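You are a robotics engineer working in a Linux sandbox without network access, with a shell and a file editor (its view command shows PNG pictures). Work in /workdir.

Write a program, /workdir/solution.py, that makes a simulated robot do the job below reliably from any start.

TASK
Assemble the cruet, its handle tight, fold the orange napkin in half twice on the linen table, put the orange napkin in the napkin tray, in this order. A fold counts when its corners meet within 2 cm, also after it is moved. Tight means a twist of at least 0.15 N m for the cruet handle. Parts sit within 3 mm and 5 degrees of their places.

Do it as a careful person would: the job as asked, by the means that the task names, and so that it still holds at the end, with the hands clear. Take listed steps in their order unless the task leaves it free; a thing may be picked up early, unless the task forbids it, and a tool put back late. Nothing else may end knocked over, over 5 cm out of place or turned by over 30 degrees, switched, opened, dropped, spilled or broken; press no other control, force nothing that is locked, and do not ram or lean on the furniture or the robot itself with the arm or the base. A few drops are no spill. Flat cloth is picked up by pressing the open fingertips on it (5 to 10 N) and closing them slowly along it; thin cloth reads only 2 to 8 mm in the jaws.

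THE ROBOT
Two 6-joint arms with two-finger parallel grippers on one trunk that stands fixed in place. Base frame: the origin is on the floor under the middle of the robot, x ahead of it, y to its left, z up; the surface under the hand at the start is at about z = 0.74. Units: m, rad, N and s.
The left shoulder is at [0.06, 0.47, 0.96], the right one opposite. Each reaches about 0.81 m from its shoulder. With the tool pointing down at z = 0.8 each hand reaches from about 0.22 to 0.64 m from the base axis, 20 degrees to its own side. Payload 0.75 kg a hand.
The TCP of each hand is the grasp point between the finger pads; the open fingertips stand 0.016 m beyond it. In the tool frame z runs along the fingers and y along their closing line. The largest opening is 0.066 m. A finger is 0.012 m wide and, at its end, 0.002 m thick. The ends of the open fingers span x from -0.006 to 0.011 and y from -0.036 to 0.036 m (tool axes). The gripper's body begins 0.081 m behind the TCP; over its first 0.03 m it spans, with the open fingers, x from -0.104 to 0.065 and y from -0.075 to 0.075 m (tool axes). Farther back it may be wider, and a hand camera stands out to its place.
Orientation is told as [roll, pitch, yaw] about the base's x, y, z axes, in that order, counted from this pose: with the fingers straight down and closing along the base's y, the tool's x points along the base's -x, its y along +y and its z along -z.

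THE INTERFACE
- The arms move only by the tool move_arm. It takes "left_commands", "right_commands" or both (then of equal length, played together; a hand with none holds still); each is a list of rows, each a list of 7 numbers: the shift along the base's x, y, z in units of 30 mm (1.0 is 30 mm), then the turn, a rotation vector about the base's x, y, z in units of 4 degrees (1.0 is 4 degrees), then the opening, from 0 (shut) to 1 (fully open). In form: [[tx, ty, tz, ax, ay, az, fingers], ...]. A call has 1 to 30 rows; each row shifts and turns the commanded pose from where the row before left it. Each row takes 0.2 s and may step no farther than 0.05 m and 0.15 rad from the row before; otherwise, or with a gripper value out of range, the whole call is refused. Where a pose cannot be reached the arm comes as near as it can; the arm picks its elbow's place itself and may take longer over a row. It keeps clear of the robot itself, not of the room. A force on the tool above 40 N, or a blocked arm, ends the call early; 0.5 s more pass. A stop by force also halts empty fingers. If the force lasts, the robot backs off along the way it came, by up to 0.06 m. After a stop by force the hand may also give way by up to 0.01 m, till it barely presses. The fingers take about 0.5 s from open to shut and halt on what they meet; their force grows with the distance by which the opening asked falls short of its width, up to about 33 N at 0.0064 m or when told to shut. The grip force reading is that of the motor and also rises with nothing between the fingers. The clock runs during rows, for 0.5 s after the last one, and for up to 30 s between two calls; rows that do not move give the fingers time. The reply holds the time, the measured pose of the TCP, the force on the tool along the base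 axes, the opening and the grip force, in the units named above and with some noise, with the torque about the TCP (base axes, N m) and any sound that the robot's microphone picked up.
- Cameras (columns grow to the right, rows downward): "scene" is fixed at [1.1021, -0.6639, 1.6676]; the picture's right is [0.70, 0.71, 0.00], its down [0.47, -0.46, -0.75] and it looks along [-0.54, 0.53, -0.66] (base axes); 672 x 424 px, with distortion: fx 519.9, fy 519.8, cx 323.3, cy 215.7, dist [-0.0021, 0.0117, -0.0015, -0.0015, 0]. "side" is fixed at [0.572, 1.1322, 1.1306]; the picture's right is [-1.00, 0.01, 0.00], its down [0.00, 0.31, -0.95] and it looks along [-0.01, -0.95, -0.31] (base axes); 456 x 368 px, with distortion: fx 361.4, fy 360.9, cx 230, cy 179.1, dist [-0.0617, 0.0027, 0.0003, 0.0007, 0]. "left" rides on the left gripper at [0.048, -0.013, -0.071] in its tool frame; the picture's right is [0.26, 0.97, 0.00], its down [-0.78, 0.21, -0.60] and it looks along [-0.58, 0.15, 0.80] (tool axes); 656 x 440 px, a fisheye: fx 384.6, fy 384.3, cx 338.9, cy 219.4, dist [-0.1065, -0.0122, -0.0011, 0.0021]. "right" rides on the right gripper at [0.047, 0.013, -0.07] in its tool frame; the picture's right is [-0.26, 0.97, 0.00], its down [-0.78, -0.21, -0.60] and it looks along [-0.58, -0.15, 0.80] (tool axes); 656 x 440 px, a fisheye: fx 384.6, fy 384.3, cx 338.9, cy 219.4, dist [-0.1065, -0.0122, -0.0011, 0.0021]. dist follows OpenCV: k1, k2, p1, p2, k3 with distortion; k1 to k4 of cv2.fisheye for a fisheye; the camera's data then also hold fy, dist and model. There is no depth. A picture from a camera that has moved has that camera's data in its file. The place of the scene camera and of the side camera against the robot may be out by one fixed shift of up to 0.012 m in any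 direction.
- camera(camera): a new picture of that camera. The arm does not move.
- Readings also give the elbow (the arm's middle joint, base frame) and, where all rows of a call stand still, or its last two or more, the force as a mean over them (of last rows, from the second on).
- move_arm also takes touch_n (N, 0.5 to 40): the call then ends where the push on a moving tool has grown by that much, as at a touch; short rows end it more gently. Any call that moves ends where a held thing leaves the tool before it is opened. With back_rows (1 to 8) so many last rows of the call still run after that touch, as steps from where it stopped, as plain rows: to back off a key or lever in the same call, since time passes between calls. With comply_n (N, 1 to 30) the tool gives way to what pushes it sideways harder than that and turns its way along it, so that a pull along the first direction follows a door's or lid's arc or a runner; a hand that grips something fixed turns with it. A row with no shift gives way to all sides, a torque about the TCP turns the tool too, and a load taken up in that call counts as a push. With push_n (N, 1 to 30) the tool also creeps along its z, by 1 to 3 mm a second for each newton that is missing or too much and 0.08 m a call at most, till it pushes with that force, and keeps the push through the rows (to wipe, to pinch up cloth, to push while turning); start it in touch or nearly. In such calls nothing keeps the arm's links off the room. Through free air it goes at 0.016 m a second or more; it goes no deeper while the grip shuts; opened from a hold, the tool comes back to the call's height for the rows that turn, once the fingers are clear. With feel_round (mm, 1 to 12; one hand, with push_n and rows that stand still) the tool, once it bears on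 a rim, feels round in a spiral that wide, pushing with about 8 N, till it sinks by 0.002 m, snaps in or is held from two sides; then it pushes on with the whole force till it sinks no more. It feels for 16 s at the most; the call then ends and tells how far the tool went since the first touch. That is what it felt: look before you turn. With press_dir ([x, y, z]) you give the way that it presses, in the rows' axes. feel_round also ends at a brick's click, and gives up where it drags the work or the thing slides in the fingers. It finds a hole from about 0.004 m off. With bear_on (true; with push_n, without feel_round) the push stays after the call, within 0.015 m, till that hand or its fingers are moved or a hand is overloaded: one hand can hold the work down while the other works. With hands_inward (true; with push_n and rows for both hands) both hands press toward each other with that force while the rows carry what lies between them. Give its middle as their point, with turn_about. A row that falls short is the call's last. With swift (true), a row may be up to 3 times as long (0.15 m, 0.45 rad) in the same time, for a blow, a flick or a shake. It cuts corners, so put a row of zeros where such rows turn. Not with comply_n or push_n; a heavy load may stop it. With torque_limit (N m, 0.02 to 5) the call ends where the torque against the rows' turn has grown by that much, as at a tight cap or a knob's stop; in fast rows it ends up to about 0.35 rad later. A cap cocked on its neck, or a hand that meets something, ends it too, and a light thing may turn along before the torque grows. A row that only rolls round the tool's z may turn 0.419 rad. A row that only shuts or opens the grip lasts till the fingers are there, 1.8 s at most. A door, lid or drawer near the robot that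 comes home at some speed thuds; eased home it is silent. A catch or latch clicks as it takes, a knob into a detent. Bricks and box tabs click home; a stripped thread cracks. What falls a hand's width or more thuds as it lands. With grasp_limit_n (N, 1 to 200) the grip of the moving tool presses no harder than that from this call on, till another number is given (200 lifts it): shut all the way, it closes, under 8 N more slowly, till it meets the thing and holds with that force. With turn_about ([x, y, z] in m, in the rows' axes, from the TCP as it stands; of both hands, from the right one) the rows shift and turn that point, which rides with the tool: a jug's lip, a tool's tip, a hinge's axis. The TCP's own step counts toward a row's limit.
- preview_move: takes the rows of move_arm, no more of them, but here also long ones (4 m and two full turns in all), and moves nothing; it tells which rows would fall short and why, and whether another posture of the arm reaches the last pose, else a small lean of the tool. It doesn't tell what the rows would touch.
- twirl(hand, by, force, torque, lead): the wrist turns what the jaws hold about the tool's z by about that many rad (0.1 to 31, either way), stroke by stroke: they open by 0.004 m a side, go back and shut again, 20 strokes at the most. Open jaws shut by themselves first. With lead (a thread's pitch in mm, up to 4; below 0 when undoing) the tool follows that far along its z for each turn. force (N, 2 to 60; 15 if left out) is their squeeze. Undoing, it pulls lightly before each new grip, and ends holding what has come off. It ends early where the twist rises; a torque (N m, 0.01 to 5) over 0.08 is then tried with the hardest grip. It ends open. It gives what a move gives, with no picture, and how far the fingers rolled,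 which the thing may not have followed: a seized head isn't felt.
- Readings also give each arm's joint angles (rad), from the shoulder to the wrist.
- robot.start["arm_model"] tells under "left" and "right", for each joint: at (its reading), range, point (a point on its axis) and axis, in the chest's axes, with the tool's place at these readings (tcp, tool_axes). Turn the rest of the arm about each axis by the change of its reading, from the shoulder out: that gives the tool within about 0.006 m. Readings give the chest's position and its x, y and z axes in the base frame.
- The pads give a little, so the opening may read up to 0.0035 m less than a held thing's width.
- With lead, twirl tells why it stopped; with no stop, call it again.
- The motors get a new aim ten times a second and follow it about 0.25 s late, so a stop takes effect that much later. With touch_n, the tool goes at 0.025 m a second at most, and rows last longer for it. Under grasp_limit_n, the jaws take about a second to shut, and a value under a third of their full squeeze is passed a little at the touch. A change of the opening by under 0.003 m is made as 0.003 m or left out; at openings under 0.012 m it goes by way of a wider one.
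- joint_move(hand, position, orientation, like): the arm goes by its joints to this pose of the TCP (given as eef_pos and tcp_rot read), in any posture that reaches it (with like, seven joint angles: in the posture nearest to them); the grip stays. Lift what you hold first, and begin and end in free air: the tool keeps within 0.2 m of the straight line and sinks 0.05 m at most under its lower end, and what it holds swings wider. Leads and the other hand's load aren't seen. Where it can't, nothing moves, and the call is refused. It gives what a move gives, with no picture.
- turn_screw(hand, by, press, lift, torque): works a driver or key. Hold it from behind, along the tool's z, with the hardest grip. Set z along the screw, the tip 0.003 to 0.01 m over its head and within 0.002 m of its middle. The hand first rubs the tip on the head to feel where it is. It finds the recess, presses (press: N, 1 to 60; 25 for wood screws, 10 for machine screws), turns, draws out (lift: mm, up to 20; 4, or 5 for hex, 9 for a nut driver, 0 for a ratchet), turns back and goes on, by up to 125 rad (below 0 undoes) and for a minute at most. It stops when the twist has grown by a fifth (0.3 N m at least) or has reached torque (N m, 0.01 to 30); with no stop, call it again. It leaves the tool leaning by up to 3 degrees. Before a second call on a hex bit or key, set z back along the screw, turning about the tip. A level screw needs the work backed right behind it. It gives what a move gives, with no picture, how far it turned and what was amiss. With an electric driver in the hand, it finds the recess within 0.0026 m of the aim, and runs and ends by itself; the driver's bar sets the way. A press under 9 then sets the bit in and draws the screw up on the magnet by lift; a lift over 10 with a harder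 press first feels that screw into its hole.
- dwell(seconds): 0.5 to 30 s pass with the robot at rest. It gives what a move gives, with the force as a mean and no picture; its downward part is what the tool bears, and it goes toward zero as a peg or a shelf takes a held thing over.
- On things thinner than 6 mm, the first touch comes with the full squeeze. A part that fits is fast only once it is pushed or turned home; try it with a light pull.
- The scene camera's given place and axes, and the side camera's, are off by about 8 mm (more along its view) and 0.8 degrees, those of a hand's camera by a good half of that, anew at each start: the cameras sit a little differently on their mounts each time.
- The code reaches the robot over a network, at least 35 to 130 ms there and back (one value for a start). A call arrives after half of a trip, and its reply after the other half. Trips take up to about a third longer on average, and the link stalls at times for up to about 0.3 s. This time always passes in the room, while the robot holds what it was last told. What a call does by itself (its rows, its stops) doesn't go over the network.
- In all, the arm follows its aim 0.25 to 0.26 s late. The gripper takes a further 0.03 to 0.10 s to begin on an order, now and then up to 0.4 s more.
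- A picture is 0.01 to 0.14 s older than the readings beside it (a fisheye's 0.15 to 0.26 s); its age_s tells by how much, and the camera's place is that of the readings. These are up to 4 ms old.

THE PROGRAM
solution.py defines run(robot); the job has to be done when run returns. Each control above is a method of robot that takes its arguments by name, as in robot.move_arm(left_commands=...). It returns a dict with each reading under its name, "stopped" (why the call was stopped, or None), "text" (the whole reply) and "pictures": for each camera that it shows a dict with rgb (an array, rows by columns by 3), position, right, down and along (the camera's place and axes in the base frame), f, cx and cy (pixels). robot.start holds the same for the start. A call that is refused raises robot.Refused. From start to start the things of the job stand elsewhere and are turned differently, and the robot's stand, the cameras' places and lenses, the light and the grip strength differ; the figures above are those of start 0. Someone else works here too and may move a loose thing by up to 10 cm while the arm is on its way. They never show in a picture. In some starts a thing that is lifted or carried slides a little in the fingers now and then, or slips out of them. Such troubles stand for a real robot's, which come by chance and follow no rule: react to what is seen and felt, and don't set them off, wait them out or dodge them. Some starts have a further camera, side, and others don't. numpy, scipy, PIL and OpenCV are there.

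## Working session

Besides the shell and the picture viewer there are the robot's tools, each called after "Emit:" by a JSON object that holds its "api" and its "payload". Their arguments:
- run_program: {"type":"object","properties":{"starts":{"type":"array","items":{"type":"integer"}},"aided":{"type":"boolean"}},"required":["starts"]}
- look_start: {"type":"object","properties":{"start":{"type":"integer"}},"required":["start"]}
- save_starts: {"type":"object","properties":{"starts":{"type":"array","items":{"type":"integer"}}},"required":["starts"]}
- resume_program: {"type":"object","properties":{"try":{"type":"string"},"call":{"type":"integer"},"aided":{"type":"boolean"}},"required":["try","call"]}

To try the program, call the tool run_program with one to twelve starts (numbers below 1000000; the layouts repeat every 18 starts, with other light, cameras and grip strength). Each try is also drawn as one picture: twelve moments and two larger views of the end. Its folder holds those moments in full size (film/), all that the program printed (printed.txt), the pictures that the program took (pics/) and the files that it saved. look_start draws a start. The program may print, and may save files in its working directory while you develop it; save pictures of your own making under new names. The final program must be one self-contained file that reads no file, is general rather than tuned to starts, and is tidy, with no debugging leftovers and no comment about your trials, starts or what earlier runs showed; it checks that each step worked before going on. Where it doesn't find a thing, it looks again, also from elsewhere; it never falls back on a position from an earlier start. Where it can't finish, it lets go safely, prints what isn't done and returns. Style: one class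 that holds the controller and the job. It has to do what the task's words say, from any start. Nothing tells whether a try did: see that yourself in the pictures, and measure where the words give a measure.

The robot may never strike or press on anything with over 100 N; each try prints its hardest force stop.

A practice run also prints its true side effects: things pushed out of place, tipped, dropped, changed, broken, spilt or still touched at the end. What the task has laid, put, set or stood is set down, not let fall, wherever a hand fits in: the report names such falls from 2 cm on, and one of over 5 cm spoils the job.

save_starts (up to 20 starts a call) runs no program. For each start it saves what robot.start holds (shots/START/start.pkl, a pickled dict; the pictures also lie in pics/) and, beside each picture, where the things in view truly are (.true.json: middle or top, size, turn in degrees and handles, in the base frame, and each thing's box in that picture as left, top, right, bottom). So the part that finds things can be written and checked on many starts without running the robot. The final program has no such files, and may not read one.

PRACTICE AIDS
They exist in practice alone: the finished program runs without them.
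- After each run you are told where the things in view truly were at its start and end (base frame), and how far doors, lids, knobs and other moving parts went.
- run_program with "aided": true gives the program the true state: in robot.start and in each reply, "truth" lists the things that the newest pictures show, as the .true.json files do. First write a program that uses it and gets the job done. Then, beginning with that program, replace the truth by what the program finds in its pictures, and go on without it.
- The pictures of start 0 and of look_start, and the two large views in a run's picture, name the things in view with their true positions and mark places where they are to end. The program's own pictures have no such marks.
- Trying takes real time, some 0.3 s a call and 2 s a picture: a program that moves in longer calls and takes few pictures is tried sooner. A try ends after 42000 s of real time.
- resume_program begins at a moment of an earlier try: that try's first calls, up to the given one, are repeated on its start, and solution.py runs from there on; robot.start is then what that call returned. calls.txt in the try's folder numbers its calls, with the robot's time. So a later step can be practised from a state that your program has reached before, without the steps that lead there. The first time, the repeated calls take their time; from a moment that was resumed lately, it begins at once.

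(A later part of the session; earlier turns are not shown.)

```bash
cd /workdir && cat src/30_control.py src/60_napkin_see.py
```

```text
class Job:
    """The controller of both arms and the steps of the job."""

    def __init__(self, robot):
        self.robot = robot
        self.reading = robot.start
        self.arms = {hand: self.arm_record(hand) for hand in HANDS}
        self.stand = None             # pose of the cruet stand
        self.places = {}              # foot of each part where it was last seen
        self.handled = set()          # the parts that have been in the hand
        self.seated = set()           # the parts that are on the stand
        self.sightings = []           # views with the pixels of landmarks in them
        self.marks = {}               # where each landmark lies
        self.scene_error = np.zeros(6)
        self.held = None              # pose of the part in the right hand, in the tool frame
        self.span = 0.0               # between the fingertips that hold the napkin's hem
        self.margins = {}             # of cloth beside each hand's fingertips

    # ---- Arms ----

    def arm_record(self, hand):
        start = self.robot.start
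        model, chest = start["arm_model"][hand], np.array(start["chest position"])
        chain = Record(rest=np.array(model["at"])[JOINTS], points=np.array(model["point"])[JOINTS] + chest,
                       axes=unit(np.array(model["axis"])[JOINTS]), tcp=np.array(model["tcp"]) + chest,
                       tool=turn(turn_vector(np.array(model["tool_axes"]).T)))
        arm = Record(read=chain, true=chain, skew=np.zeros(3), senses=np.zeros(6), aim=self.read_pose(hand),
                     opening=OPENING, ranges=np.array(model["range"])[JOINTS])
        picture = start["pictures"][hand]
        tcp, tool = arm.aim
        arm.mount = (tool.T @ (picture["position"] - tcp), tool.T @ self.camera_axes(picture))
        return arm

    def read_pose(self, hand):
        return (np.array(self.reading[hand + "_eef_pos"]),
                Rotation.from_euler("xyz", self.reading[hand + "_tcp_rot"]).as_matrix() @ FINGERS_DOWN)

    def angles(self, hand):
        return inverse(self.arms[hand].read, self.read_pose(hand), np.array(self.reading[hand + "_joint angles"])[JOINTS])

    def pose(self, hand):
        """Where the tool truly is."""
        return forward(self.arms[hand].true, self.angles(hand))[:2]

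    def tips(self, hand):
        place, tool = self.pose(hand)
        return place + tool @ TIPS

    def reaches(self, hand, pose):
        arm = self.arms[hand]
        if overreach(arm.true, pose, 0.98).any():
            return False
        angles = inverse(arm.true, pose, self.angles(hand))
        return np.minimum(angles - arm.ranges[:, 0], arm.ranges[:, 1] - angles).min() > 0.025

    def tips_at(self, hand, place, tool, axis=None):
        """The pose with the fingertips at a place; to reach it the tool leans about an axis, or its closing line."""
        axis = tool[:, 1] if axis is None else axis
        tools = [turn(lean * axis) @ tool for lean in sorted(np.arange(-35, 36) * 0.04, key=abs)]
        poses = [(place - leaning @ TIPS, leaning) for leaning in tools if leaning[2, 2] < -0.7]
        return next((pose for pose in poses if self.reaches(hand, pose)),
                    min(poses, key=lambda pose: norm(overreach(self.arms[hand].true, pose, 0.9))))

    def width(self, hand):
        return self.reading[hand + "_grip_width"]

    def upward_force(self, hand):
        return self.reading.get(hand + "_mean force", self.reading[hand + "_wrist_force"])[2]

    def send(self, aims, **options):
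        """Play commanded poses, one a row, in as many calls as it takes; returns why it stopped early, if it did."""
        for first in range(0, max(map(len, aims.values())), 30):
            stopped = self.play({hand: poses[first:first + 30] for hand, poses in aims.items()}, **options)
            if stopped:
                return stopped
        return None

    def play(self, aims, openings=(), **options):
        """One call of move_arm, keeping track of the pose and the opening that each hand is left aiming at."""
        passed = {hand: [self.arms[hand].aim] for hand in aims}
        for hand, poses in aims.items():
            arm, rows = self.arms[hand], []
            for row, (place, tool) in enumerate(poses):
                arm.opening = openings[row] if row < len(openings) else arm.opening
                shift, spin = place - arm.aim[0], turn_vector(tool @ arm.aim[1].T)
                shift, spin = shift / max(1, norm(shift) / 0.049), spin / max(1, norm(spin) / 0.148)
                rows.append([*map(float, shift / 0.03), *map(float, spin / np.radians(4)), float(arm.opening / OPENING)])
                arm.aim = arm.aim[0] + shift, turn(spin) @ arm.aim[1]
                passed[hand].append(arm.aim)
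            options[hand + "_commands"] = rows
        self.reading = self.robot.move_arm(**options)
        stopped = self.reading["stopped"] or "".join(self.reading["text"].partition("out of reach")[1:]).split("\n")[0]
        for hand in aims if stopped else ():
            arm, (place, tool) = self.arms[hand], self.read_pose(hand)
            if "row's line" in stopped or not self.reading["stopped"]:
                row = int(re.search(r"rows? (\d+)", stopped)[1])
                start, end = passed[hand][row - 1:row + 1]
                way = unit(end[0] - start[0]) * (norm(end[0] - start[0]) > 1e-6)
                arm.aim = end[0] + way * ((place - end[0]) @ way), end[1]
            else:
                arm.aim = place, tool
        return stopped

    def follow(self, paths, rest=1, **options):
        """Lead the hands through true poses, one a row, with their joints' sag and friction made up for."""
        aims = {}
        for hand, path in paths.items():
            arm, angles, aims[hand] = self.arms[hand], self.angles(hand), []
            for pose in path:
                wanted = inverse(arm.true, pose, angles)
                arm.senses = np.clip(arm.senses + (wanted - angles) / 0.001, -1, 1)
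                angles = wanted
                led = np.clip(angles + joint_lead(arm.read, angles, arm.senses), *(arm.ranges + [0.025, -0.025]).T)
                aims[hand].append(forward(arm.read, led)[:2])
            aims[hand] += aims[hand][-1:] * rest
        return self.send(aims, **options)

    def move(self, *goals, step=0.025, **options):
        """Move in straight lines through goals, each a dict of a true pose for every hand that takes part."""
        paths = {hand: [self.pose(hand)] for hand in goals[0]}
        for goal in goals:
            count = max(max(norm(goal[hand][0] - path[-1][0]) / step,
                            norm(turn_vector(goal[hand][1] @ path[-1][1].T)) / 0.11) for hand, path in paths.items())
            for hand, path in paths.items():
                path += between(path[-1], goal[hand], int(count) + 1)
        return self.follow({hand: path[1:] for hand, path in paths.items()}, **options)

    def settle(self, hand, pose, point, within=0.0006):
        """Come down on a pose in the same way again and again, aiming off by the last miss of a point of the tool."""
        arm, (place, axes) = self.arms[hand], pose
        angles = inverse(arm.true, pose, self.angles(hand))
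        arm.senses = np.where(inverse(arm.true, (place - 0.01 * UP, axes), angles) < angles, -1.0, 1.0)
        for attempt in range(8):
            angles = inverse(arm.true, (place, axes), angles)
            back = angles + joint_lead(arm.read, angles, -arm.senses) - 0.006 * arm.senses
            ahead = angles + joint_lead(arm.read, angles, arm.senses)
            self.send({hand: [forward(arm.read, back + (ahead - back) * t)[:2] for t in (0, 0, 0.6, 0.85, 1, 1)]})
            tcp, tool = self.pose(hand)
            miss = pose[0] - tcp + (pose[1] - tool) @ point
            if norm(miss * [1, 1, 0.3]) < within + 0.00005 * attempt:
                break
            place = place + miss / min(attempt + 1.3, 3)

    def lower(self, hand, depth, step=0.002, **options):
        """Shift the aim truly straight down, so that the joints keep their lead."""
        arm = self.arms[hand]
        aim = inverse(arm.read, arm.aim, self.angles(hand))
        tcp, tool = forward(arm.true, aim)[:2]
        path = between((tcp, tool), (tcp - depth * UP, tool), min(int(abs(depth) / step) + 1, 29))
        return self.send({hand: [forward(arm.read, inverse(arm.true, pose, aim))[:2] for pose in path + path[-1:]]},
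                         **options)

    def roll(self, hand, angle, step, **options):
        """Turn the wrist alone, clockwise as the tool sees it."""
        place, tool = self.arms[hand].aim
        turns = np.linspace(0, angle, int(abs(angle) / step) + 2)[1:]
        return self.send({hand: [(place, tool @ turn(UP * a)) for a in turns]}, **options)

    def relax(self, hand):
        """Take the lead for friction out of the aim, so that the arm stays put when shaken."""
        arm, angles = self.arms[hand], self.angles(hand)
        arm.senses = np.zeros(6)
        self.send({hand: [forward(arm.read, angles + joint_lead(arm.read, angles, arm.senses))[:2]]})

    def stay(self, hands, rows, **options):
        return self.send({hand: [self.arms[hand].aim] * rows for hand in hands}, **options)

    def set_opening(self, hands, opening, rows=3, **options):
        for hand in hands:
            self.arms[hand].opening = min(opening, OPENING)
        return self.stay(hands, rows, **options)

    def reset_aim(self, hand):
        """In free air, give the arm an absolute aim, so that the commanded pose is known exactly."""
        place, tool = self.read_pose(hand)
        place = place + 0.01 * UP
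        try:
            self.reading = self.robot.joint_move(hand=hand, position=place.tolist(),
                                                 orientation=list(self.reading[hand + "_tcp_rot"]),
                                                 like=list(self.reading[hand + "_joint angles"]))
        except self.robot.Refused:
            return
        self.arms[hand].aim = place, tool

    # ---- Cameras ----

    @staticmethod
    def camera_axes(picture):
        return turn(turn_vector(np.array([picture["right"], picture["down"], picture["along"]]).T))

    def look(self, camera):
        """A new picture with its camera's true pose and a mask of the pixels that show the room."""
        picture = self.robot.camera(camera=camera)["pictures"][camera]
        rgb = np.asarray(picture["rgb"], np.float32)
        view = Record(camera=camera, rgb=rgb, image=cv2.GaussianBlur(255 * (rgb / 255) ** 0.75, (0, 0), 0.7),
                      focal=np.array([picture["f"], picture.get("fy", picture["f"])]),
                      centre=np.array([picture["cx"], picture["cy"]]), dist=np.array(picture.get("dist", [0.0] * 5)),
                      fisheye=picture.get("model") == "fisheye",
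                      given=(np.array(picture["position"]), self.camera_axes(picture)))
        free = np.zeros(rgb.shape[:2], np.float32)
        free[1:-1, 1:-1] = 1
        if camera in HANDS:
            view.angles = self.angles(camera)
            view.place, view.axes = self.arms[camera].mount
            for side in (-1, 1):
                for block in (FINGER_BLOCKS + [0, self.width(camera) / 2, 0]) * [1, side, 1]:
                    cloud = np.linspace(block[:, None], block[None], 6).reshape(-1, 3)
                    cv2.fillConvexPoly(free, cv2.convexHull(project(view, cloud).astype(np.int32)), 0)
        view.free = cv2.erode(free, np.ones((7, 7)))
        return self.located(view)

    def located(self, view):
        """The view with its camera's pose as the calibration now has it."""
        if view.camera in HANDS:
            arm = self.arms[view.camera]
            tcp, tool = forward(arm.true, view.angles)[:2]
            skewed = tool @ turn(arm.skew)
            view.place, view.axes = tcp + TIP * tool[:, 2] + skewed @ (arm.mount[0] - TIP * UP), skewed @ arm.mount[1]
        else:
            view.place, view.axes = view.given[0] + self.scene_error[:3], turn(self.scene_error[3:]) @ view.given[1]
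        return view

    def calibrate_camera(self, hand):
        """Find the hand camera's place on the tool from the dark fingers' edges; returns the share that fits."""
        arm, view = self.arms[hand], self.look(hand)
        view.place, view.axes = arm.mount
        points, tangents = [], []
        for side in (-1, 1):
            for start, end in (FINGER_EDGES + [0, self.width(hand) / 2, 0]) * [1, side, 1]:
                points.append(np.linspace(start, end, 22)[1:-1])
                tangents.append(np.tile((end - start) * side, (20, 1)))
        points, tangents = np.vstack(points), np.vstack(tangents)
        normals = edge_normals(view, points, tangents)[1]
        ticks = np.arange(-0.016, 0.0161, 0.001)
        shifts = np.stack(np.meshgrid(ticks, ticks[4:-4], ticks), -1).reshape(-1, 1, 3)
        pixels = project(view, points[::3] - shifts)
        light = np.log(cv2.GaussianBlur(view.rgb.max(2), (0, 0), 1.5) + 20)
        contrast = sample(light, pixels + 4 * normals[::3]) - sample(light, pixels - 4 * normals[::3])
        shift = shifts[np.clip(contrast, -0.8, 0.8).sum(1).argmax(), 0]
        for reach in (6, 3, 2):
            pixels, normals = edge_normals(view, points - shift, tangents)
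            offsets, strength = find_edges(view.image, pixels, normals, reach, np.full((len(pixels), 3), -0.5))
            targets, good = pixels + normals * offsets[:, None], strength > 10
            fit = least_squares(lambda s: ((project(view, points - s) - targets) * normals).sum(1) * good, shift,
                                loss="soft_l1", f_scale=0.4, x_scale=0.001)
            shift = fit.x
        share = np.mean(good & (np.abs(fit.fun) < 1.2))
        if share > 0.6:
            arm.mount = arm.mount[0] + shift, arm.mount[1]
        return share

    def note_marks(self, view, marks):
        """Keep the pixels at which a view shows landmarks."""
        if marks:
            self.marks.update(marks)
            self.sightings.append((view, list(marks), project(view, list(marks.values()))))

    def calibrate_arms(self):
        """Fit the arms' and cameras' errors to all landmarks seen; returns the share of sightings that agree."""
        doubt, names = np.r_[ARM_DOUBT, ARM_DOUBT, SCENE_DOUBT], list(self.marks)

        def misses(values):
            *arm_errors, self.scene_error = np.split(values[:len(doubt)] * doubt, [len(ARM_DOUBT), -6])
            for arm, errors in zip(self.arms.values(), arm_errors):
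                arm.true, arm.skew = with_errors(arm.read, errors), errors[-3:]
            for name, place in zip(names, values[len(doubt):].reshape(-1, 2) / 100):
                self.marks[name] = at_height(place, self.marks[name][2])
            return np.concatenate([(project(self.located(view), [self.marks[name] for name in seen]) - pixels).ravel()
                                   for view, seen, pixels in self.sightings])

        def costs(values, scale):
            miss = misses(values)
            return np.r_[2 * np.sign(miss) * scale * np.sqrt(np.log1p((miss / scale) ** 2)), values[:len(doubt)]]

        values = np.r_[np.zeros(len(doubt)), np.ravel([self.marks[name][:2] for name in names]) * 100]
        for scale in (20.0, 1.5):
            values = least_squares(costs, values, args=(scale,), max_nfev=25).x
        return np.mean(np.abs(misses(values)) < 2)

    # ---- Seeing the napkin and its tray ----

    def stand_back(self, ahead=0.3, aside=0.24):
        self.move({hand: self.tips_at(hand, np.array([ahead, aside * SIDE[hand], TABLE_Z + 0.23]),
                                      pointing_down(-0.9 * SIDE[hand])) for hand in HANDS}, step=0.04)

    def overviews(self):
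        """Pictures of the table from all cameras, with the hands somewhere else each time."""
        for spot in ((0.3, 0.24), (0.26, 0.4), (0.4, 0.45)):
            self.stand_back(*spot)
            yield [self.look(camera) for camera in ("scene", *HANDS)]

    def find_napkin(self, facing=0.0):
        for views in self.overviews():
            napkin = cloth_outline(views, facing)
            if napkin:
                return napkin
        raise Unfinished("the napkin is not to be seen")

    def find_tray(self):
        """The middle of the napkin tray's rim and the way across it that leads to the left."""
        for spot, yaw in (((0.45, 0.3), 0.0), ((0.45, 0.3), -1.57), ((0.45, 0.45), 0.0), ((0.6, 0.3), 0.0)):
            self.move({"left": viewpoint(at_height(spot, TABLE_Z), 0.25, yaw, 0.13)}, step=0.04)
            tray = square_rim([self.look("scene"), self.look("left")], at_height(spot, RIM_Z))
            if tray:
                return tray
        raise Unfinished("the napkin tray is not to be seen")
```

```bash
cd /workdir && cat src/20_geom.py
```

```text
def turn(vector):
    return cv2.Rodrigues(np.asarray(vector, float))[0]


def turn_vector(matrix):
    return Rotation.from_matrix(matrix).as_rotvec()


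def norm(vector):
    return np.linalg.norm(vector, axis=-1)


def unit(vector):
    return vector / (norm(vector)[..., None] + 1e-12)


def at_height(point, z):
    return np.array([point[0], point[1], z])


def heading(vector):
    return np.arctan2(vector[1], vector[0])


def bearing(yaw):
    return np.array([np.cos(yaw), np.sin(yaw), 0.0])


def pointing_down(yaw, lean=0.0):
    """Tool axes with the camera facing along yaw and the fingers leaning that way."""
    return turn(UP * yaw) @ turn([0, -lean, 0]) @ FINGERS_DOWN


def pitched(hand, yaw, pitch, lean=0.0):
    """Tool axes that close along yaw, with the fingers pitched that way and the camera facing the other hand."""
    return turn(-pitch * bearing(yaw + np.pi / 2)) @ pointing_down(yaw - SIDE[hand] * np.pi / 2, lean)


def off(frame, ahead, left=0.0, height=CLOTH_Z - TABLE_Z):
    """The point so far ahead and to the left of a frame's origin, at a height over the table."""
    return at_height(frame.origin + turn(UP * frame.yaw) @ [ahead, left, 0], TABLE_Z + height)


def viewpoint(target, height, yaw, back):
    """A tool pose at a height over the table from which the hand's camera sees a target."""
    return at_height(target - back * bearing(yaw), TABLE_Z + height), pointing_down(yaw)


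def forward(chain, angles):
    """TCP, tool axes, joint axes and joint points at these joint angles."""
    spin, shift, axes, points = np.eye(3), np.zeros(3), [], []
    for axis, point, angle in zip(chain.axes, chain.points, angles - chain.rest):
        axes.append(spin @ axis)
        points.append(spin @ point + shift)
        step = turn(axis * angle)
        shift, spin = shift + spin @ (point - step @ point), spin @ step
    return spin @ chain.tcp + shift, spin @ chain.tool, np.array(axes), np.array(points)


def overreach(chain, pose, stretch):
    """By how much a pose takes the wrist beyond a share of the arm's length."""
    shoulder, elbow, wrist = chain.points[[1, 2, 4]]
    way = pose[0] + pose[1] @ chain.tool.T @ (wrist - chain.tcp) - shoulder
    return unit(way) * max(0.0, norm(way) - stretch * (norm(elbow - shoulder) + norm(wrist - elbow)))


def inverse(chain, pose, angles):
    """The joint angles near the given ones that bring the tool to a pose, or as near as the arm reaches."""
    pose = pose[0] - overreach(chain, pose, 0.993), pose[1]
    for _ in range(30):
        tcp, tool, axes, points = forward(chain, angles)
        error = np.r_[pose[0] - tcp, turn_vector(pose[1] @ tool.T)]
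        if np.abs(error).max() < 1e-6:
            break
        slope = np.c_[np.cross(axes, tcp - points), axes].T
        step = np.linalg.solve(slope.T @ slope + 1e-5 * np.eye(6), slope.T @ error)
        angles = angles + step / max(1.0, np.abs(step).max() / 0.3)
    return angles


def with_errors(chain, errors):
    """A chain with offsets of its six joints, a shift of its tool at rest and a tilt of its base."""
    bent = Record(**{**vars(chain), "rest": chain.rest - errors[:6]})
    tilt = turn([*errors[9:11], 0])
    shift = chain.tcp + errors[6:9] - tilt @ forward(bent, chain.rest)[0]
    return Record(rest=bent.rest, points=chain.points @ tilt.T + shift, axes=chain.axes @ tilt.T,
                  tcp=tilt @ chain.tcp + shift, tool=tilt @ chain.tool)


def joint_lead(chain, angles, senses):
    """How far each joint's aim has to lie beyond an angle that it approaches in the given sense."""
    tcp, tool, axes, points = forward(chain, angles)

    def lever(mass):
        return (np.cross(mass - points, -UP) * axes).sum(1)

    load = (lever(tcp + tool @ [0.005, 0, -0.107]) + lever(points[4]) * [0, 0.33, 0.33, 0, 0, 0]
            + lever(points[2]) * [0, 1.24, 0, 0, 0, 0])
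    return senses * (FRICTION + FRICTION_BY_LEVER * np.abs(load)) - SAG * load


def between(start, end, count):
    """Evenly spaced poses from just after start up to end."""
    spin = turn_vector(end[1] @ start[1].T)
    return [(start[0] + (end[0] - start[0]) * t, turn(spin * t) @ start[1]) for t in np.arange(1, count + 1) / count]


def project(view, points):
    """Pixels of points in space."""
    x, y, z = np.moveaxis((np.asarray(points) - view.place) @ view.axes, -1, 0)
    k = view.dist
    if view.fisheye:
        r = np.hypot(x, y) + 1e-12
        angle = np.minimum(np.arctan2(r, z), 1.4)
        gain = angle * np.polyval([k[3], k[2], k[1], k[0], 1], angle ** 2) / r
        return np.stack([x * gain, y * gain], -1) * view.focal + view.centre
    x, y = x / np.maximum(z, 1e-3), y / np.maximum(z, 1e-3)
    r2 = np.minimum(x * x + y * y, 2.0)
    gain = np.polyval([k[4], k[1], k[0], 1], r2)
    return np.stack([x * gain + 2 * k[2] * x * y + k[3] * (r2 + 2 * x * x),
                     y * gain + 2 * k[3] * x * y + k[2] * (r2 + 2 * y * y)], -1) * view.focal + view.centre


def sample(image, pixels):
    """Image values at pixels; zero outside."""
    grid = np.clip(pixels, -9, 9999).astype(np.float32).reshape(-1, pixels.shape[-2], 2)
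    return cv2.remap(image, grid, None, cv2.INTER_LINEAR).reshape(pixels.shape[:-1] + image.shape[2:])


def level_grid(centre, half, step):
    """Points of a level square, rows along x and columns along y."""
    ticks = np.arange(-half, half + step / 2, step)
    return np.stack(np.meshgrid(ticks, ticks, [0.0], indexing="ij"), -1)[:, :, 0] + centre


def unhidden(points, eye, solids):
    """Which points an eye above them sees past upright tubes."""
    slope = (eye - points)[:, :2] / np.maximum((eye - points)[:, 2:], 1e-4)
    seen = np.ones(len(points), bool)
    for x, y, inner, outer, z0, z1 in solids:
        low, high = np.maximum(z0 - points[:, 2], 0), z1 - points[:, 2]
        entry = points[:, :2] + slope * low[:, None] - (x, y)
        run = slope * (high - low)[:, None]
        nearest = norm(entry + run * np.clip(-(entry * run).sum(1) / (norm(run) ** 2 + 1e-14), 0, 1)[:, None])
        farthest = np.maximum(norm(entry), norm(entry + run))
        seen &= ~((high > low + 1e-4) & (nearest < outer - 1e-4) & (farthest > inner + 1e-4))
    return seen


def outline(shape, eye):
    """Points, tangents and rim flags of the edges that a shape shows to an eye, all in the shape's frame."""
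    rows = []
    for index, (x, y, r, z) in enumerate(shape.circles):
        a = np.linspace(0, 2 * np.pi, int(np.clip(r * 3500, 24, 100)), endpoint=False)
        rows.append(np.c_[x + r * np.cos(a), y + r * np.sin(a), z + 0 * a,
                          -np.sin(a), np.cos(a), 0 * a, 0 * a + (index < shape.rims)])
    for x, y, _, r, z0, z1 in shape.solids:
        toward = eye[:2] - (x, y)
        for side in (-1, 1):
            a = np.arctan2(toward[1], toward[0]) + side * np.arccos(min(1.0, r / (norm(toward) + 1e-9)))
            heights = np.arange(z0 + 0.002, z1 - 0.001, 0.002) if norm(toward) > 1.3 * r else []
            rows += [[(x + r * np.cos(a), y + r * np.sin(a), z, 0, 0, 1, 0)] for z in heights]
    rows = np.vstack(rows)
    rows = rows[unhidden(rows[:, :3], eye, shape.solids)]
    return rows[:, :3], rows[:, 3:6], rows[:, 6] > 0


def edge_normals(view, points, tangents):
    pixels = project(view, points)
    along = unit(project(view, points + 1e-4 * unit(tangents)) - pixels)
    return pixels, np.stack([-along[..., 1], along[..., 0]], -1)


def find_edges(image, pixels, normals, reach, weights=None):
    """Offset along each normal to the best edge within reach, and its strength.

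    Where a row of weights isn't zero, only a fall of that mix of colours counts as an edge."""
    steps = np.arange(-reach - 1, reach + 1.01, 0.5)
    profile = sample(image, pixels[:, None] + normals[:, None] * steps[:, None])
    change = profile[:, 2:] - profile[:, :-2]
    strength = norm(change)
    if weights is not None:
        fall = np.maximum(-(change * weights[:, None]).sum(2), 0)
        strength = np.where(weights.any(1)[:, None], fall, strength)
    before, here, after = strength[:, :-2], strength[:, 1:-1], strength[:, 2:]
    merit = (here >= after) * (here > before) * np.sqrt(here) * np.exp(-0.5 * (steps[2:-2] / (0.8 * reach)) ** 2)
    best = np.arange(len(pixels)), merit.argmax(1)
    fine = 0.25 * (before[best] - after[best]) / (before[best] - 2 * here[best] + after[best] - 1e-6)
    return steps[2:-2][best[1]] + np.clip(fine, -0.5, 0.5), here[best] * (merit[best] > 0)


def fit_shape(view, shape, pose, spread, slack, others=(), prior=None):
    """Lay a shape's edges on the picture's, which lie within slack (m) of them.

    spread: how far its place (3) and turn (3) may be from the prior."""
    place, axes = pose
    prior = prior or pose
    stiffness = np.diag(1 / np.square(spread))
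    support, count = 0.0, 0
    scale = view.focal[0] / norm(place + axes @ shape.circles[0, [0, 1, 3]] - view.place)
    grain = max(1.0, 0.0004 * scale)
    for reach in np.round(np.geomspace(max(4.0, slack * scale / grain), 2.0, 5)):
        local, tangents, rim = outline(shape, (view.place - place) @ axes)
        points = place + local @ axes.T
        pixels, normals = edge_normals(view, points, tangents @ axes.T)
        seen = (sample(view.free, pixels) > 0.99) & unhidden(points, view.place, others)
        count = seen.sum()
        if count < 15:
            return Record(place=place, axes=axes, support=0.0, count=count)
        local, pixels, normals = local[seen], pixels[seen], normals[seen]
        offsets, strength = find_edges(view.image, pixels, normals * grain, reach, rim[seen, None] * BRASS)
        targets, normals = pixels + normals * grain * offsets[:, None], normals / grain
        trust = np.clip((strength - 4) / 8, 0, 1) * np.where(rim[seen], max(1.0, reach / 2), 1.0)
        for _ in range(3):
            arms = local @ axes.T
            pixels = project(view, place + arms)
            miss = ((pixels - targets) * normals).sum(1)
            slope = np.stack([((project(view, place + arms + 1e-5 * e) - pixels) * normals).sum(1) / 1e-5
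                              for e in np.eye(3)], 1)
            slope = np.c_[slope, np.cross(arms, slope)]
            weight = trust / (1 + (4 * miss / reach) ** 2) / (0.5 * reach) ** 2
            drift = np.r_[place - prior[0], turn_vector(axes @ prior[1].T)]
            step = -np.linalg.solve(slope.T @ (slope * weight[:, None]) + stiffness,
                                    slope.T @ (weight * miss) + stiffness @ drift)
            place, axes = place + step[:3], turn(step[3:]) @ axes
        support = float(np.mean((np.abs(miss) < 1.2) * np.minimum(trust, 1)))
    return Record(place=place, axes=axes, support=support, count=count)


def circle_score(view, grid, radius, width):
    """How well a circle about each point of a level grid lies on edges of the picture."""
    step = grid[1, 0, 0] - grid[0, 0, 0]
    pixels = project(view, grid)
    flat = cv2.GaussianBlur(sample(view.image, pixels), (0, 0), 0.7)
    gx, gy = np.gradient(flat, axis=(0, 1))
    field = ((gx + 1j * gy) ** 2).sum(2)
    field *= cv2.erode(sample(view.free, pixels), np.ones((3, 3))) / (np.abs(field) + 60)
    spots = level_grid(np.zeros(3), step * np.ceil((radius + 3 * width) / step), step) @ [1, 1j, 0]
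    band = np.exp(-0.5 * ((np.abs(spots) - radius) / width) ** 2)
    kernel = band / band.sum() * np.exp(2j * np.angle(spots))
    return sum(cv2.filter2D(np.ascontiguousarray(part(field)), -1, np.ascontiguousarray(part(kernel)),
                            borderType=cv2.BORDER_CONSTANT) for part in (np.real, np.imag))


def peaks(score, count):
    """Indices of the highest local maxima of a map."""
    rows, columns = np.nonzero((score >= cv2.dilate(score, np.ones((7, 7)))) & (score > 0))
    order = np.argsort(-score[rows, columns])[:count]
    return list(zip(rows[order], columns[order]))


def coloured(rgb, colour):
    """Which pixels are of the named colour."""
    hsv = cv2.cvtColor(rgb.reshape(1, -1, 3).astype(np.float32) / 255, cv2.COLOR_RGB2HSV).reshape(rgb.shape)
    hue, saturation, value = np.moveaxis(hsv, -1, 0)
    hue = (hue + 60) % 360 - 60
    return {"gold": (hue > 25) & (hue < 65) & (saturation > 0.35),
            "green": (hue > 70) & (hue < 180) & (saturation > 0.25),
            "brown": (hue > -25) & (hue < 36) & (saturation > 0.15) & (value < 0.85),
            "black": value < 0.4,
            "chrome": saturation * value < 0.25,
            "white": (saturation < 0.35) & (value > 0.35)}[colour]


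def cloth_votes(view, grid):
    """For each point of a grid: 1 where the view shows orange cloth, -1 where it shows wood, else 0."""
    pixels = project(view, grid)
    rgb = sample(cv2.GaussianBlur(view.rgb, (0, 0), 0.8), pixels)
    hue, saturation, value = np.moveaxis(cv2.cvtColor(rgb / 255, cv2.COLOR_RGB2HSV), -1, 0)
    hue = (hue + 60) % 360 - 60
    exposure = rgb[..., 0] / max(222.0, np.percentile(view.rgb[..., 0], 99.5))
    limit = np.interp(exposure, [0.3, 0.55, 0.9, 0.96, 1.0], [20, 22.5, 27, 29.5, 35])
    cloth = (hue > 3) & (hue < limit) & (saturation > 0.42) & (value > 0.2)
    wood = (hue >= limit) & (hue < 70) & (value > 0.2)
    return (cloth.astype(np.float32) - wood) * (sample(view.free, pixels) > 0.99)


def largest_patch(mask):
    """The largest connected patch of a mask, with its holes filled."""
    mask = cv2.morphologyEx(mask.astype(np.uint8), cv2.MORPH_CLOSE, np.ones((3, 3)))
    mask = cv2.morphologyEx(mask, cv2.MORPH_OPEN, np.ones((3, 3)))
    contours = cv2.findContours(mask, cv2.RETR_EXTERNAL, cv2.CHAIN_APPROX_NONE)[0]
    patch = np.zeros_like(mask)
    if contours:
        cv2.drawContours(patch, [max(contours, key=cv2.contourArea)], 0, 1, -1)
    return patch


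def cloth_corner(view, near, inward, radius):
    """The cloth's corner within radius of near, where two edges leave in about the two inward directions, or None."""
    grid = level_grid(near, radius + 0.06, 0.001)
    patch = largest_patch(cloth_votes(view, grid) > 0)
    open_view = cv2.erode(sample(view.free, project(view, grid)), np.ones((7, 7)), borderValue=0) > 0.99
    rim = grid[(cv2.morphologyEx(patch, cv2.MORPH_GRADIENT, np.ones((3, 3))) > 0) & open_view][:, :2]
    close = rim[norm(rim - near[:2]) < radius]
    if len(close) < 20:
        return None
    ways = np.array(inward)[:, :2]
    corner = close[(close @ ways.sum(0)).argmin()]
    for band in (0.35, 0.15, 0.1):
        normals, levels = [], []
        for index, way in enumerate(ways):
            along, across = (rim - corner) @ way, (rim - corner) @ [-way[1], way[0]]
            edge = rim[(along > 0.004) & (along < 0.06) & (np.abs(across) < 0.002 + band * along)]
            if len(edge) < 12:
                return None
            if np.ptp(edge @ way) > 0.025:
                line = np.linalg.svd(edge - edge.mean(0), full_matrices=False)[2][0]
                ways[index] = line * np.sign(line @ way)
            normals.append(np.array([-way[1], way[0]]))
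            levels.append(normals[-1] @ edge.mean(0))
        if abs(ways[0] @ ways[1]) > 0.5:
            return None
        corner = np.linalg.solve(normals, levels)
    return at_height(corner, near[2])


def cloth_slopes(view, grid):
    """On a grid, vectors up to 1 long that point from wood into cloth where the view shows the two meet."""
    votes = cloth_votes(view, grid)
    cloth, wood = [cv2.GaussianBlur(np.float32(votes * sign > 0), (0, 0), 2) for sign in (1, -1)]
    return unit(np.stack(np.gradient(cloth - wood), -1)) * 4 * (cloth * wood)[..., None]


def fit_edges(views, frame, path, radius, swing):
    """Shift and turn a frame until a path in it has the cloth on its left and wood on its right; None if it hasn't."""
    step, best, path = 0.0015, NO_MATCH, np.array(path)
    runs = [np.linspace(start, end, int(norm(end - start) / 0.005) + 1)[1:-1] for start, end in zip(path, path[1:])]
    points = np.vstack(runs)
    normals = np.vstack([np.tile(unit(run[1] - run[0]) @ [[0, 1], [-1, 0]], (len(run), 1)) for run in runs])
    grid = level_grid(at_height(frame.origin, CLOTH_Z), step * np.ceil((radius + norm(path).max()) / step + 2), step)
    slopes = sum(cloth_slopes(view, grid) * (0.3 / (0.1 + norm(grid - view.place)))[..., None] for view in views)
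    shifts = level_grid(np.zeros(3), step * round(radius / step), step)
    for yaw in frame.yaw + np.linspace(-swing, swing, 41):
        spin = turn(UP * yaw)[:2, :2]
        cells = np.round(points @ spin.T / step).astype(int) + (len(grid) - len(shifts)) // 2
        merits = np.mean([slopes[x:x + len(shifts), y:y + len(shifts)] @ normal
                          for (x, y), normal in zip(cells, normals @ spin.T)], 0) - 0.3 * norm(shifts)
        if merits.max() > best.merit:
            best = Record(merit=merits.max(), yaw=yaw, origin=frame.origin + shifts.reshape(-1, 3)[merits.argmax()])
    return best if best.merit > 0.25 else None


def inward_ways(corners, index):
    return unit(corners[[index - 1, (index + 1) % 4]] - corners[index])


def cloth_outline(views, facing):
    """The cloth's points, area, turn and corners (near left, near right, far right, far left), or None."""
    grid = level_grid(np.array([0.5, 0.05, CLOTH_Z]), 0.45, 0.002)
    votes = sum(cloth_votes(view, grid) / norm(grid - view.place) ** 3 for view in views)
    points = grid[largest_patch(votes > 0) > 0]
    if len(points) < 2000:
        return None
    yaw = nearest_quarter(np.radians(cv2.minAreaRect(np.float32(points[:, :2] * 1000))[2]), facing)
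    diagonals = np.array([[-1, 1, 0], [-1, -1, 0], [1, -1, 0], [1, 1, 0]]) @ turn(UP * yaw).T
    return Record(points=points, area=len(points) * 0.002 ** 2, yaw=yaw, corners=points[(points @ diagonals.T).argmax(0)],
                  size=np.ptp(points @ turn(UP * yaw), axis=0)[:2])


def nearest_quarter(yaw, facing):
    """Of a square's four directions, the one nearest to facing."""
    return facing + (yaw - facing + np.pi / 4) % (np.pi / 2) - np.pi / 4


def square_rim(views, near):
    """The middle and turn of the napkin tray's rim, found by its four sides within 0.17 m of near, or None."""
    step, best = 0.002, NO_MATCH
    half = round(RIM / 2 / step)
    for yaw in np.radians(np.arange(45, 135, 2)):
        grid = level_grid(np.zeros(3), RIM / 2 + 0.17, step) @ turn(UP * yaw).T + near
        pixels = [project(view, grid) for view in views]
        lights = [np.log(sample(view.image, at).sum(-1) + 30) for view, at in zip(views, pixels)]
        shown = [sample(view.free, at) > 0.99 for view, at in zip(views, pixels)]
        sides = []
        for axis, window in enumerate(((2 * half - 20, 3), (3, 2 * half - 20))):
            edges = sum(np.minimum(np.abs(np.gradient(light, axis=axis)) / 0.04, 1) * seen
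                        for light, seen in zip(lights, shown)) / np.maximum(sum(shown), 1)
            sides += [np.roll(cv2.blur(edges, window), shift, axis) for shift in (-half, half)]
        merits = (np.prod(sides, 0).clip(0) ** 0.25)[half:-half, half:-half]
        if merits.max() > best.merit:
            best = Record(merit=merits.max(), yaw=yaw, origin=grid[half:-half, half:-half].reshape(-1, 3)[merits.argmax()])
    return best if best.merit > 0.3 else None
```

```bash
cd /workdir && cat dev/n4.py && cat solution.py && cat tmp/o.sh tmp/pick.py tmp/zz.py && cat tmp/whole.py
```

```text
"""tracing on top of the napkin pipeline"""
from tr import *
import os,job
del Exp.tips
def variant():
    n=int(open('/workdir/tmp/variant').read()); open('/workdir/tmp/variant','w').write(str(n+1)); return n
def i(v): return str(np.round(np.array(v)*1e3).astype(int).tolist()).replace(', ',',')
def rel(f,p): return (p-at_height(f.origin,0))@turn(UP*f.yaw)
_fit=job.fit_edges
class N4(Trace):
    margins={}; stage=0; limit=.035; busy=('orange napkin',)
    def __init__(j,robot,state=None):
        super().__init__(robot,state)
        for h in HANDS: j.arms[h].ranges=np.array([[-3.054,3.054],[-1.815,1.2217],[.035,3.107],[-3.054,3.054],[-1.83,2.199],[-3.054,3.054]])
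        def fit(views,frame,path,*a):
            r=_fit(views,frame,path,*a); C=j.T(False)[0]
            if not r: print(f'[{j.robot.n}] NO FIT',i(rel(frame,C))); return r
            K=np.array(path)[1:-1]; Q=rel(r,C)
            print(f'[{j.robot.n}] fit {r.merit:.2f} moved',i(rel(frame,r.origin)[:2]),i(r.yaw-frame.yaw),'true',*[f'{k}'+i(Q[k,:2]-p) for p in K for k in range(4) if norm(Q[k]-[*p,0])<.03]); j.frame=r
            return r
        job.fit_edges=fit
    def watch(j):
        j.busy=tuple(set(j.busy)|{'orange napkin'}); super().watch()
    def T(j,new=True):
        if new: j.robot.camera(camera='scene')
        t=j.robot.true('orange napkin')
        return (np.array(t['own_corners'])-UP*.74,t['top_z']-.74) if t else (np.zeros((4,3)),0)
    def W(j): return 'w'+i([j.width(h)*10 for h in HANDS])
    def state(j,l,yaw=None,new=True):
        C,top=j.T(new); M=turn(UP*(j.frame.yaw if yaw is None else yaw))[:,:2]
        pairs=((0,3),(1,2)) if j.stage<2 else ((3,2),(0,2),(1,2),(0,3),(0,1),(3,1)); g=max(norm(C[a]-C[b]) for a,b in pairs)
        print(f'[{j.robot.n}] ##',l,*[f'{a}-{b}'+i((C[a]-C[b])@M) for a,b in pairs[:3]],'z',i(C[:,2]),'gap',i(g),'top',i(top))
        return g
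    def C(j,l,*cams):
        j.pics(*cams); C,top=j.T(); print(f'[{j.robot.n}]',l,i(C),j.W(),*[h[0]+i(j.tips(h)-UP*.74) for h in HANDS]); return C+UP*.74
    def held_at(j,hand,new=False):
        C=j.T(new)[0]+UP*.74; return hand[0]+' '+' '.join(f'{k}'+i((C[k]-j.tips(hand))@j.pose(hand)[1]) for k in range(4) if norm(C[k]-j.tips(hand))<.07 and C[k,2]>.746)
    def find_napkin(j,*a,**k):
        n=super().find_napkin(*a,**k); C=j.T(False)[0]
        print(f'[{j.robot.n}] found',i(n.corners[:,:2]),'size',i(n.size),'yaw',round(n.yaw,2),'fill',round(n.area/n.size.prod(),2),'err',i([e for e in (norm((C-c)[:,:2]).min() for c in n.corners) if e<.06])); return n
    def find_tray(j):
        t=super().find_tray(); T=j.robot.true('napkin tray'); print(f'[{j.robot.n}] tray',round(t.merit,2),i(t.origin),round(np.degrees(t.yaw)),T and (i(T['centre']),T['yaw'])); return t
    def pinch(j,*a):
        r=super().pinch(*a); print(f'[{j.robot.n}] pinch',j.W()); return r
    def take_corner(j,hand,*a):
        r=super().take_corner(hand,*a); print(f'[{j.robot.n}] corner',r,j.W(),j.held_at(hand,True)); return r
    def shut_on_lower_finger(j,h,corner,style):
        C=j.T(False)[0]; Q=rel(corner,C)
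        print(f'[{j.robot.n}] margin',i(j.margins.get(h,0)),'moved',i(rel(corner,j.frame.origin)[1]),'tip',i(rel(corner,j.tips(h)-UP*.74-(j.width(h)/2+.002)*SIDE[h]*j.pose(h)[1][:,1])),*[f'{k}'+i(Q[k]) for k in range(4) if norm(Q[k])<.07]); return super().shut_on_lower_finger(h,corner,style)
    def take_hem(j,hem):
        j.hem=hem; j.save('take'); return super().take_hem(hem)
    def hang(j):
        j.save('two'); super().hang(); print('span',i(j.span),j.W(),j.held_at('left',True),j.held_at('right')); j.save('hang')
    def drop_flaps(j,poses,*a):
        j.T(); print(f'[{j.robot.n}] drop',j.W(),*[j.held_at(h)+' at'+i(rel(j.frame,j.tips(h))-UP*.74) for h in poses]); super().drop_flaps(poses,*a)
    def lay_folded(j,*a):
        r=super().lay_folded(*a); j.stage=1; j.state('fold1'); j.save('fold1'); return r
    def flip_end(j,*a):
        j.args=a; j.save('held2'); r=super().flip_end(*a); j.stage=2; j.state('fold2'); j.save('fold2'); return r
    def carry(j,*a):
        j.args=a; j.state('held3'); j.save('held3'); super().carry(*a); j.stand_back(); j.pics('left'); j.state('tray',-1.57); print(j.robot.true('napkin tray')['centre'],i(np.array(j.robot.true('orange napkin')['corners'])-a[1].origin))
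import sys; sys.path[:0]=['/workdir/dev']
from n4 import *
def run(robot):
    v=variant(); j=N4(robot,['102_start7*/hang','102_start1*/hang'][v])
    try: j.lay_folded(); j.second_fold(); j.put_away()
    except Unfinished as e: print(e)
#!/bin/bash
cd /workdir; for r in "$@"; do for d in runs/${r}*; do echo "== $d" $(grep SAVED $d/out.txt | awk '{print $2"@"$4}'); cat $d/out.txt | sed 's/np.float64//g;s/F\[[^]]*\] //g;s/\.0\b//g' | grep -v "!!.*orange\|bread\|^SAVED\|^calib 1\|^calib 0.9" | grep -v "${SKIP:-zzzz}" | sed "s/ hand out of reach, approached as far as the arm can/ OOR/;s/out of reach, approached as far as the arm can/OOR/" | cut -c1-150; done; done
import sys,glob,cv2,os; sys.path[:0]=['/workdir','/workdir/dev']
from mont import mont; from rec import *
# usage: pick.py cols scale run:call,call ...
ims=[]; L=[]
for a in sys.argv[3:]:
    r,cs=a.split(':'); d=glob.glob('/workdir/runs/'+r+'*')[0]; S={s['n']:s for s in shots(d)}
    for c in cs.split(','): s=S[int(c)]; ims.append(cv2.resize(s['pic']['rgb'][...,::-1].copy(),(656,440))); L.append(f"{r} {c} {s['cam']}")
mont(ims,int(sys.argv[1]),'/workdir/tmp/m.png',float(sys.argv[2]),L)
import sys,glob,cv2; sys.path[:0]=['/workdir','/workdir/dev']
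from off import *
# zz.py cols size  run:call:x,y,z(mm, z above table):half ...
W=int(sys.argv[2]); ims=[];L=[]; cache={}
for a in sys.argv[3:]:
    r,n,c,half=a.split(':'); d=glob.glob('/workdir/runs/'+r+'*')[0]
    if d not in cache: cache[d]={s['n']:s for s in shots(d)}
    p=cache[d][int(n)]['pic']; c=np.array([float(x) for x in c.split(',')])/1000+[0,0,.74]
    v=Record(place=np.array(p['position']),axes=np.array([p['right'],p['down'],p['along']]).T,dist=np.array(p['dist']),fisheye=p.get('model')=='fisheye',focal=p['f'],centre=np.array([p['cx'],p['cy']]))
    u=project(v,c); k=W/2/(float(half)/1000/norm(c-v.place)*p['f'])
    ims.append(cv2.warpAffine(p['rgb'][...,::-1].copy(),np.array([[k,0,W/2-k*u[0]],[0,k,W*.37-k*u[1]]]),(W,int(W*.75)),flags=cv2.INTER_CUBIC)); L.append(r+' '+n)
mont(ims,int(sys.argv[1]),'/workdir/tmp/m.png',1,L)
import sys; sys.path[:0]=['/workdir/dev']
from n4 import *
def run(robot):
    j=N4(robot); j.survey(); j.save('survey')
    try: j.first_fold(); j.second_fold(); j.find_napkin(j.pair.yaw)
    except Unfinished as e: print(e)
```

```bash
cd /workdir && cat tmp/d1.py && cat dev/dry.py && tmp/o.sh 104 105 | head -70
```

```text
import sys; sys.path[:0]=['/workdir/dev']
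from dry import *
import job
class D(Dry):
    def look(j,c): return None
    def pinch(j,h,poses,*a): j.tag='pinch'; j.move({h:(poses[0][0]+.06*UP,poses[0][1])},{h:poses[-1]}); j.tag='tent'; return True
    def holds_cloth(j,h): return True
    def set_opening(j,*a,**k): pass
    def slip_under(j,*a): j.tag='slip'; r=Job.slip_under(j,*a); j.tag='shut'; return r
    def shut_on_lower_finger(j,*a): j.quiet=True; Job.shut_on_lower_finger(j,*a); j.quiet=False; j.tag=''; return True
    def take_corner(j,*a): j.tag='look'; return Job.take_corner(j,*a)
    def drop_flaps(j,*a): j.tag='drop'; return Job.drop_flaps(j,*a)
job.cloth_votes=lambda v,l:(np.arange(45)<25)[None]
job.fit_edges=lambda v,f,*a:f
j=D(); P=lambda x,y:np.array([x,y,741])/1e3
w=sys.argv[1]
if '1' in w: Job.take_hem(j,OPEN_HEM); j.span=.33; j.tag='hang'; j.move(j.hem_poses(OPEN_HEM,.05,.13),j.hem_poses(OPEN_HEM,.09,.35),j.hem_poses(FOLDED_HEM,0,.35)); j.tag='lay'; Job.lay_folded(j)
if '2' in w: S=Record(yaw=-.57,corners=[P(395,125),P(303,-15),P(600,-204)]); sp=j.take_end(S); j.tag='flip'; Job.flip_end(j)
if '3' in w: j.take_spine(Record(corners=np.array([P(364,88),P(312,-82)])))
if '3' in w: j.tag='carry'; Job.carry(j,Record(yaw=-.3),Record(origin=P(445,320),yaw=1.57))
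"""offline kinematic check"""
from n4 import *
BOX=np.array([(x,y,z) for x in (-.104,-.07,-.035,0,.035,.065) for y in np.linspace(-.075,.075,7) for z in(-.081,-.111) if abs(x)<.04 or abs(y)<.03]+[(0,0,z) for z in(.016,-.02,-.05)])
BB=[(np.array(a)/1e3,np.array(b)/1e3) for a,b in (((-28,-75,-111),(28,75,-81)),((-104,-25,-115),(65,25,-81)),((-25,-30,-81),(28,30,-42)),((-10,-12,-42),(14,12,0)),((-35,-35,-200),(35,35,-111)))]
PT=np.vstack([np.stack(np.meshgrid(*[np.linspace(p,q,7) for p,q in zip(a,b)]),-1).reshape(-1,3) for a,b in BB])
def boxgap(p,q):
    L=(p[0]+PT@p[1].T-q[0])@q[1]; o=9
    for a,b in BB: d=np.abs(L-(a+b)/2)-(b-a)/2; o=min(o,(norm(np.maximum(d,0))+np.minimum(d.max(1),0)).min())
    return o
class Dry(N4):
    def __init__(j,state='080*/ahead'):
        vars(j).update(pickle.load(open(glob.glob('/workdir/runs/'+state+'.pkl')[0],'rb'))); j.robot=Record(n=0)
        for h in HANDS: j.arms[h].true=j.arms[h].read; j.arms[h].ranges=np.array([[-3.054,3.054],[-1.815,1.2217],[.035,3.107],[-3.054,3.054],[-1.83,2.199],[-3.054,3.054]])
        j.q={h:j.arms[h].read.rest.copy() for h in HANDS}; j.quiet=True; j.tag=''; j.stand_back(); j.quiet=False
    def angles(j,h): return j.q[h]
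    def follow(j,paths,**k):
        S={h:[] for h in paths}; gap=9
        for r in range(max(map(len,paths.values()))):
            for h,p in paths.items():
                a=j.arms[h]; q=j.q[h]=inverse(a.true,p[r],j.q[h]); B=p[r][0]+BOX@p[r][1].T; m=np.minimum(q-a.ranges[:,0],a.ranges[:,1]-q)
                tray=np.linalg.norm(np.maximum(0,np.abs(B-[.445,.32,.74])-[.118,.118,.03]),axis=1).min(); cr=np.hypot(np.maximum(0,np.linalg.norm(B[:,:2]-[.489,-.324],axis=1)-.077),np.maximum(0,B[:,2]-.83)).min()
                S[h].append((q[4],m.min(),m.argmin(),norm(overreach(a.true,p[r],.98)),min(B[:,0].min(),(p[r][0]-.185*p[r][1][:,2])[0]),B[:-3,2].min()-.74,tray,cr))
            gap=min(gap,boxgap(*map(j.pose,HANDS))); who=''
        if not j.quiet:
            for h,s in S.items():
                s=np.array(s)
                if (j.tag or '-') in os.environ.get('TAG',j.tag or '-'): print(f'{j.tag:8s}{h[0]} q5 {s[:,0].min():5.2f} lim {s[:,1].min():5.2f}(j{int(s[s[:,1].argmin(),2])}) over {s[:,3].max()*1e3:3.0f} x {s[:,4].min()*1e3:3.0f} z {s[:,5].min()*1e3:3.0f} tray {s[:,6].min()*1e3:3.0f} cruet {s[:,7].min()*1e3:3.0f} gap {gap*1e3:3.0f}',j.q[h][3:].round(1),who if gap<.03 else '')
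== runs/104_start7 fold1@95 held2@132 fold2@145 held3@164
[86] fit 0.31 moved [11,0] 8 true 3[0,1] 2[-1,3]
[90] fit 0.61 moved [-1,1] 0 true 3[0,0] 2[0,2]
[92] drop w[15,15] l 0[16,-3,-29] at[29,157,13] r 1[18,3,-30] at[31,-153,12]
[95] ## fold1 0-3[5,-1] 1-2[1,3] z [2,2,1,1] gap 5 top 11
[99] found [[398,138],[310,-4],[602,-196],[702,-50]] size [366,182] yaw -0.59 fill 0.96 err [4,2]
[101] fit 1.02 moved [-2,6] 20 true
[106] pinch w[84,399]
[109] fit 1.18 moved [0,-18] 100 true 0[1,7] 3[1,2]
[114] margin 20 moved 14 tip [23,24,5] 0[9,16,27] 3[20,1,21]
[115] corner True w[80,19] r 0[-2,-1,-29] 3[18,1,-23]
[123] fit 0.57 moved [45,23] 275 true
[130] margin 25 moved -21 tip [24,-24,6]
[131] corner True w[23,19] l 
[136] fit 1.53 moved [-73,24] -42 true 1[-8,-1] 2[-2,0]
[140] fit 1.13 moved [-11,1] -60 true 1[-8,-1] 2[-1,-1]
[142] drop w[19,19] l  at[-30,145,17] r 0[-3,1,-28] 3[16,2,-23] at[-33,19,15]
[145] ## fold2 3-2[-12,-13] 0-2[5,-4] 1-2[-6,-1] z [6,1,1,1] gap 20 top 49
[148] tray 0.82 [443,321,770] 91 ('[445,320,755]', -90)
[152] found [[350,126],[268,22],[402,-78],[504,34]] size [182,203] yaw -0.76 fill 0.8 err [6]
[156] pinch w[395,72]
[159] margin 25 moved -63 tip [50,0,3]
[164] ## held3 3-2[-12,-20] 0-2[10,-6] 1-2[-6,-1] z [4,1,1,1] gap 26 top 43
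  ** [166] stopped in row 12 (left hand): the force on the tool passed its limit at 49 N (the readings are from after the
[167] drop w[72,600] l  at[-119,402,47]
  ** [168] OOR: row 5 (row 5: the arm can't take that pose from this posture;  left OOR: row 5 (row 5: the arm can't take that pose from this posture;
  ** [170] OOR: row 4 (row 4: joint 6 at its end (1 is at the shoulder); short left OOR: row 4 (row 4: joint 6 at its end (1 is at the shoulder); shor
[172] ## tray 3-2[13,-19] 0-2[19,3] 1-2[-6,-2] z [12,6,6,6] gap 26 top 61
[0.445, 0.32, 0.755] [[-32,-106,-24],[112,-66,-24],[47,97,-10],[-74,43,-18]]
== runs/105_start1 fold1@90 held2@125 fold2@138 held3@158
[81] fit 0.48 moved [10,-4] 15 true 3[3,-2] 2[0,-2]
[85] fit 0.59 moved [-1,1] -7 true 3[4,-4] 2[0,-3]
[87] drop w[17,17] l 0[8,3,-30] at[31,159,13] r 1[22,4,-33] at[29,-152,11]
[90] ## fold1 0-3[1,-1] 1-2[-6,5] z [3,1,1,1] gap 7 top 14
[94] found [[412,144],[314,0],[596,-200],[714,-78]] size [382,191] yaw -0.63 fill 0.89 err [4,6]
[96] fit 1.01 moved [-1,1] 20 true
[101] pinch w[34,394]
[104] fit 1.02 moved [-7,-1] -25 true 0[5,0] 3[7,0]
[109] margin 24 moved 7 tip [23,24,7] 0[19,-2,28] 3[21,-4,23]
[110] corner True w[34,20] r 0[20,0,-30] 3[20,0,-25]
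[118] fit 0.47 moved [45,22] 250 true
[123] margin 29 moved -16 tip [24,-25,7]
[124] corner True w[20,20] l 
[129] fit 0.91 moved [-84,32] 14 true 1[-14,-5] 2[-7,-2]
[133] fit 0.82 moved [-21,3] -120 true 1[-9,-5] 2[-2,-2]
[135] drop w[20,20] l  at[-32,141,15] r 0[19,-5,-33] 3[18,-3,-31] at[-33,22,16]
[138] ## fold2 3-2[17,-21] 0-2[17,-23] 1-2[-6,-3] z [1,1,1,5] gap 31 top 41
[141] tray 0.72 [437,319,770] 91 ('[445,320,755]', -90)
[145] found [[338,136],[264,8],[384,-86],[466,60]] size [173,197] yaw -0.46 fill 0.84 err [2]
[150] pinch w[398,85]
[153] margin 29 moved -75 tip [49,0,4]
[158] ## held3 3-2[22,-24] 0-2[25,-24] 1-2[-6,-5] z [1,1,1,1] gap 36 top 44
[161] drop w[34,598] l  at[-116,414,19]
[166] ## tray 3-2[63,4] 0-2[66,9] 1-2[-3,-5] z [22,6,6,9] gap 72 top 35
[0.445, 0.32, 0.755] [[-37,-110,-8],[113,-82,-9],[83,112,-24],[-88,84,-11]]
```

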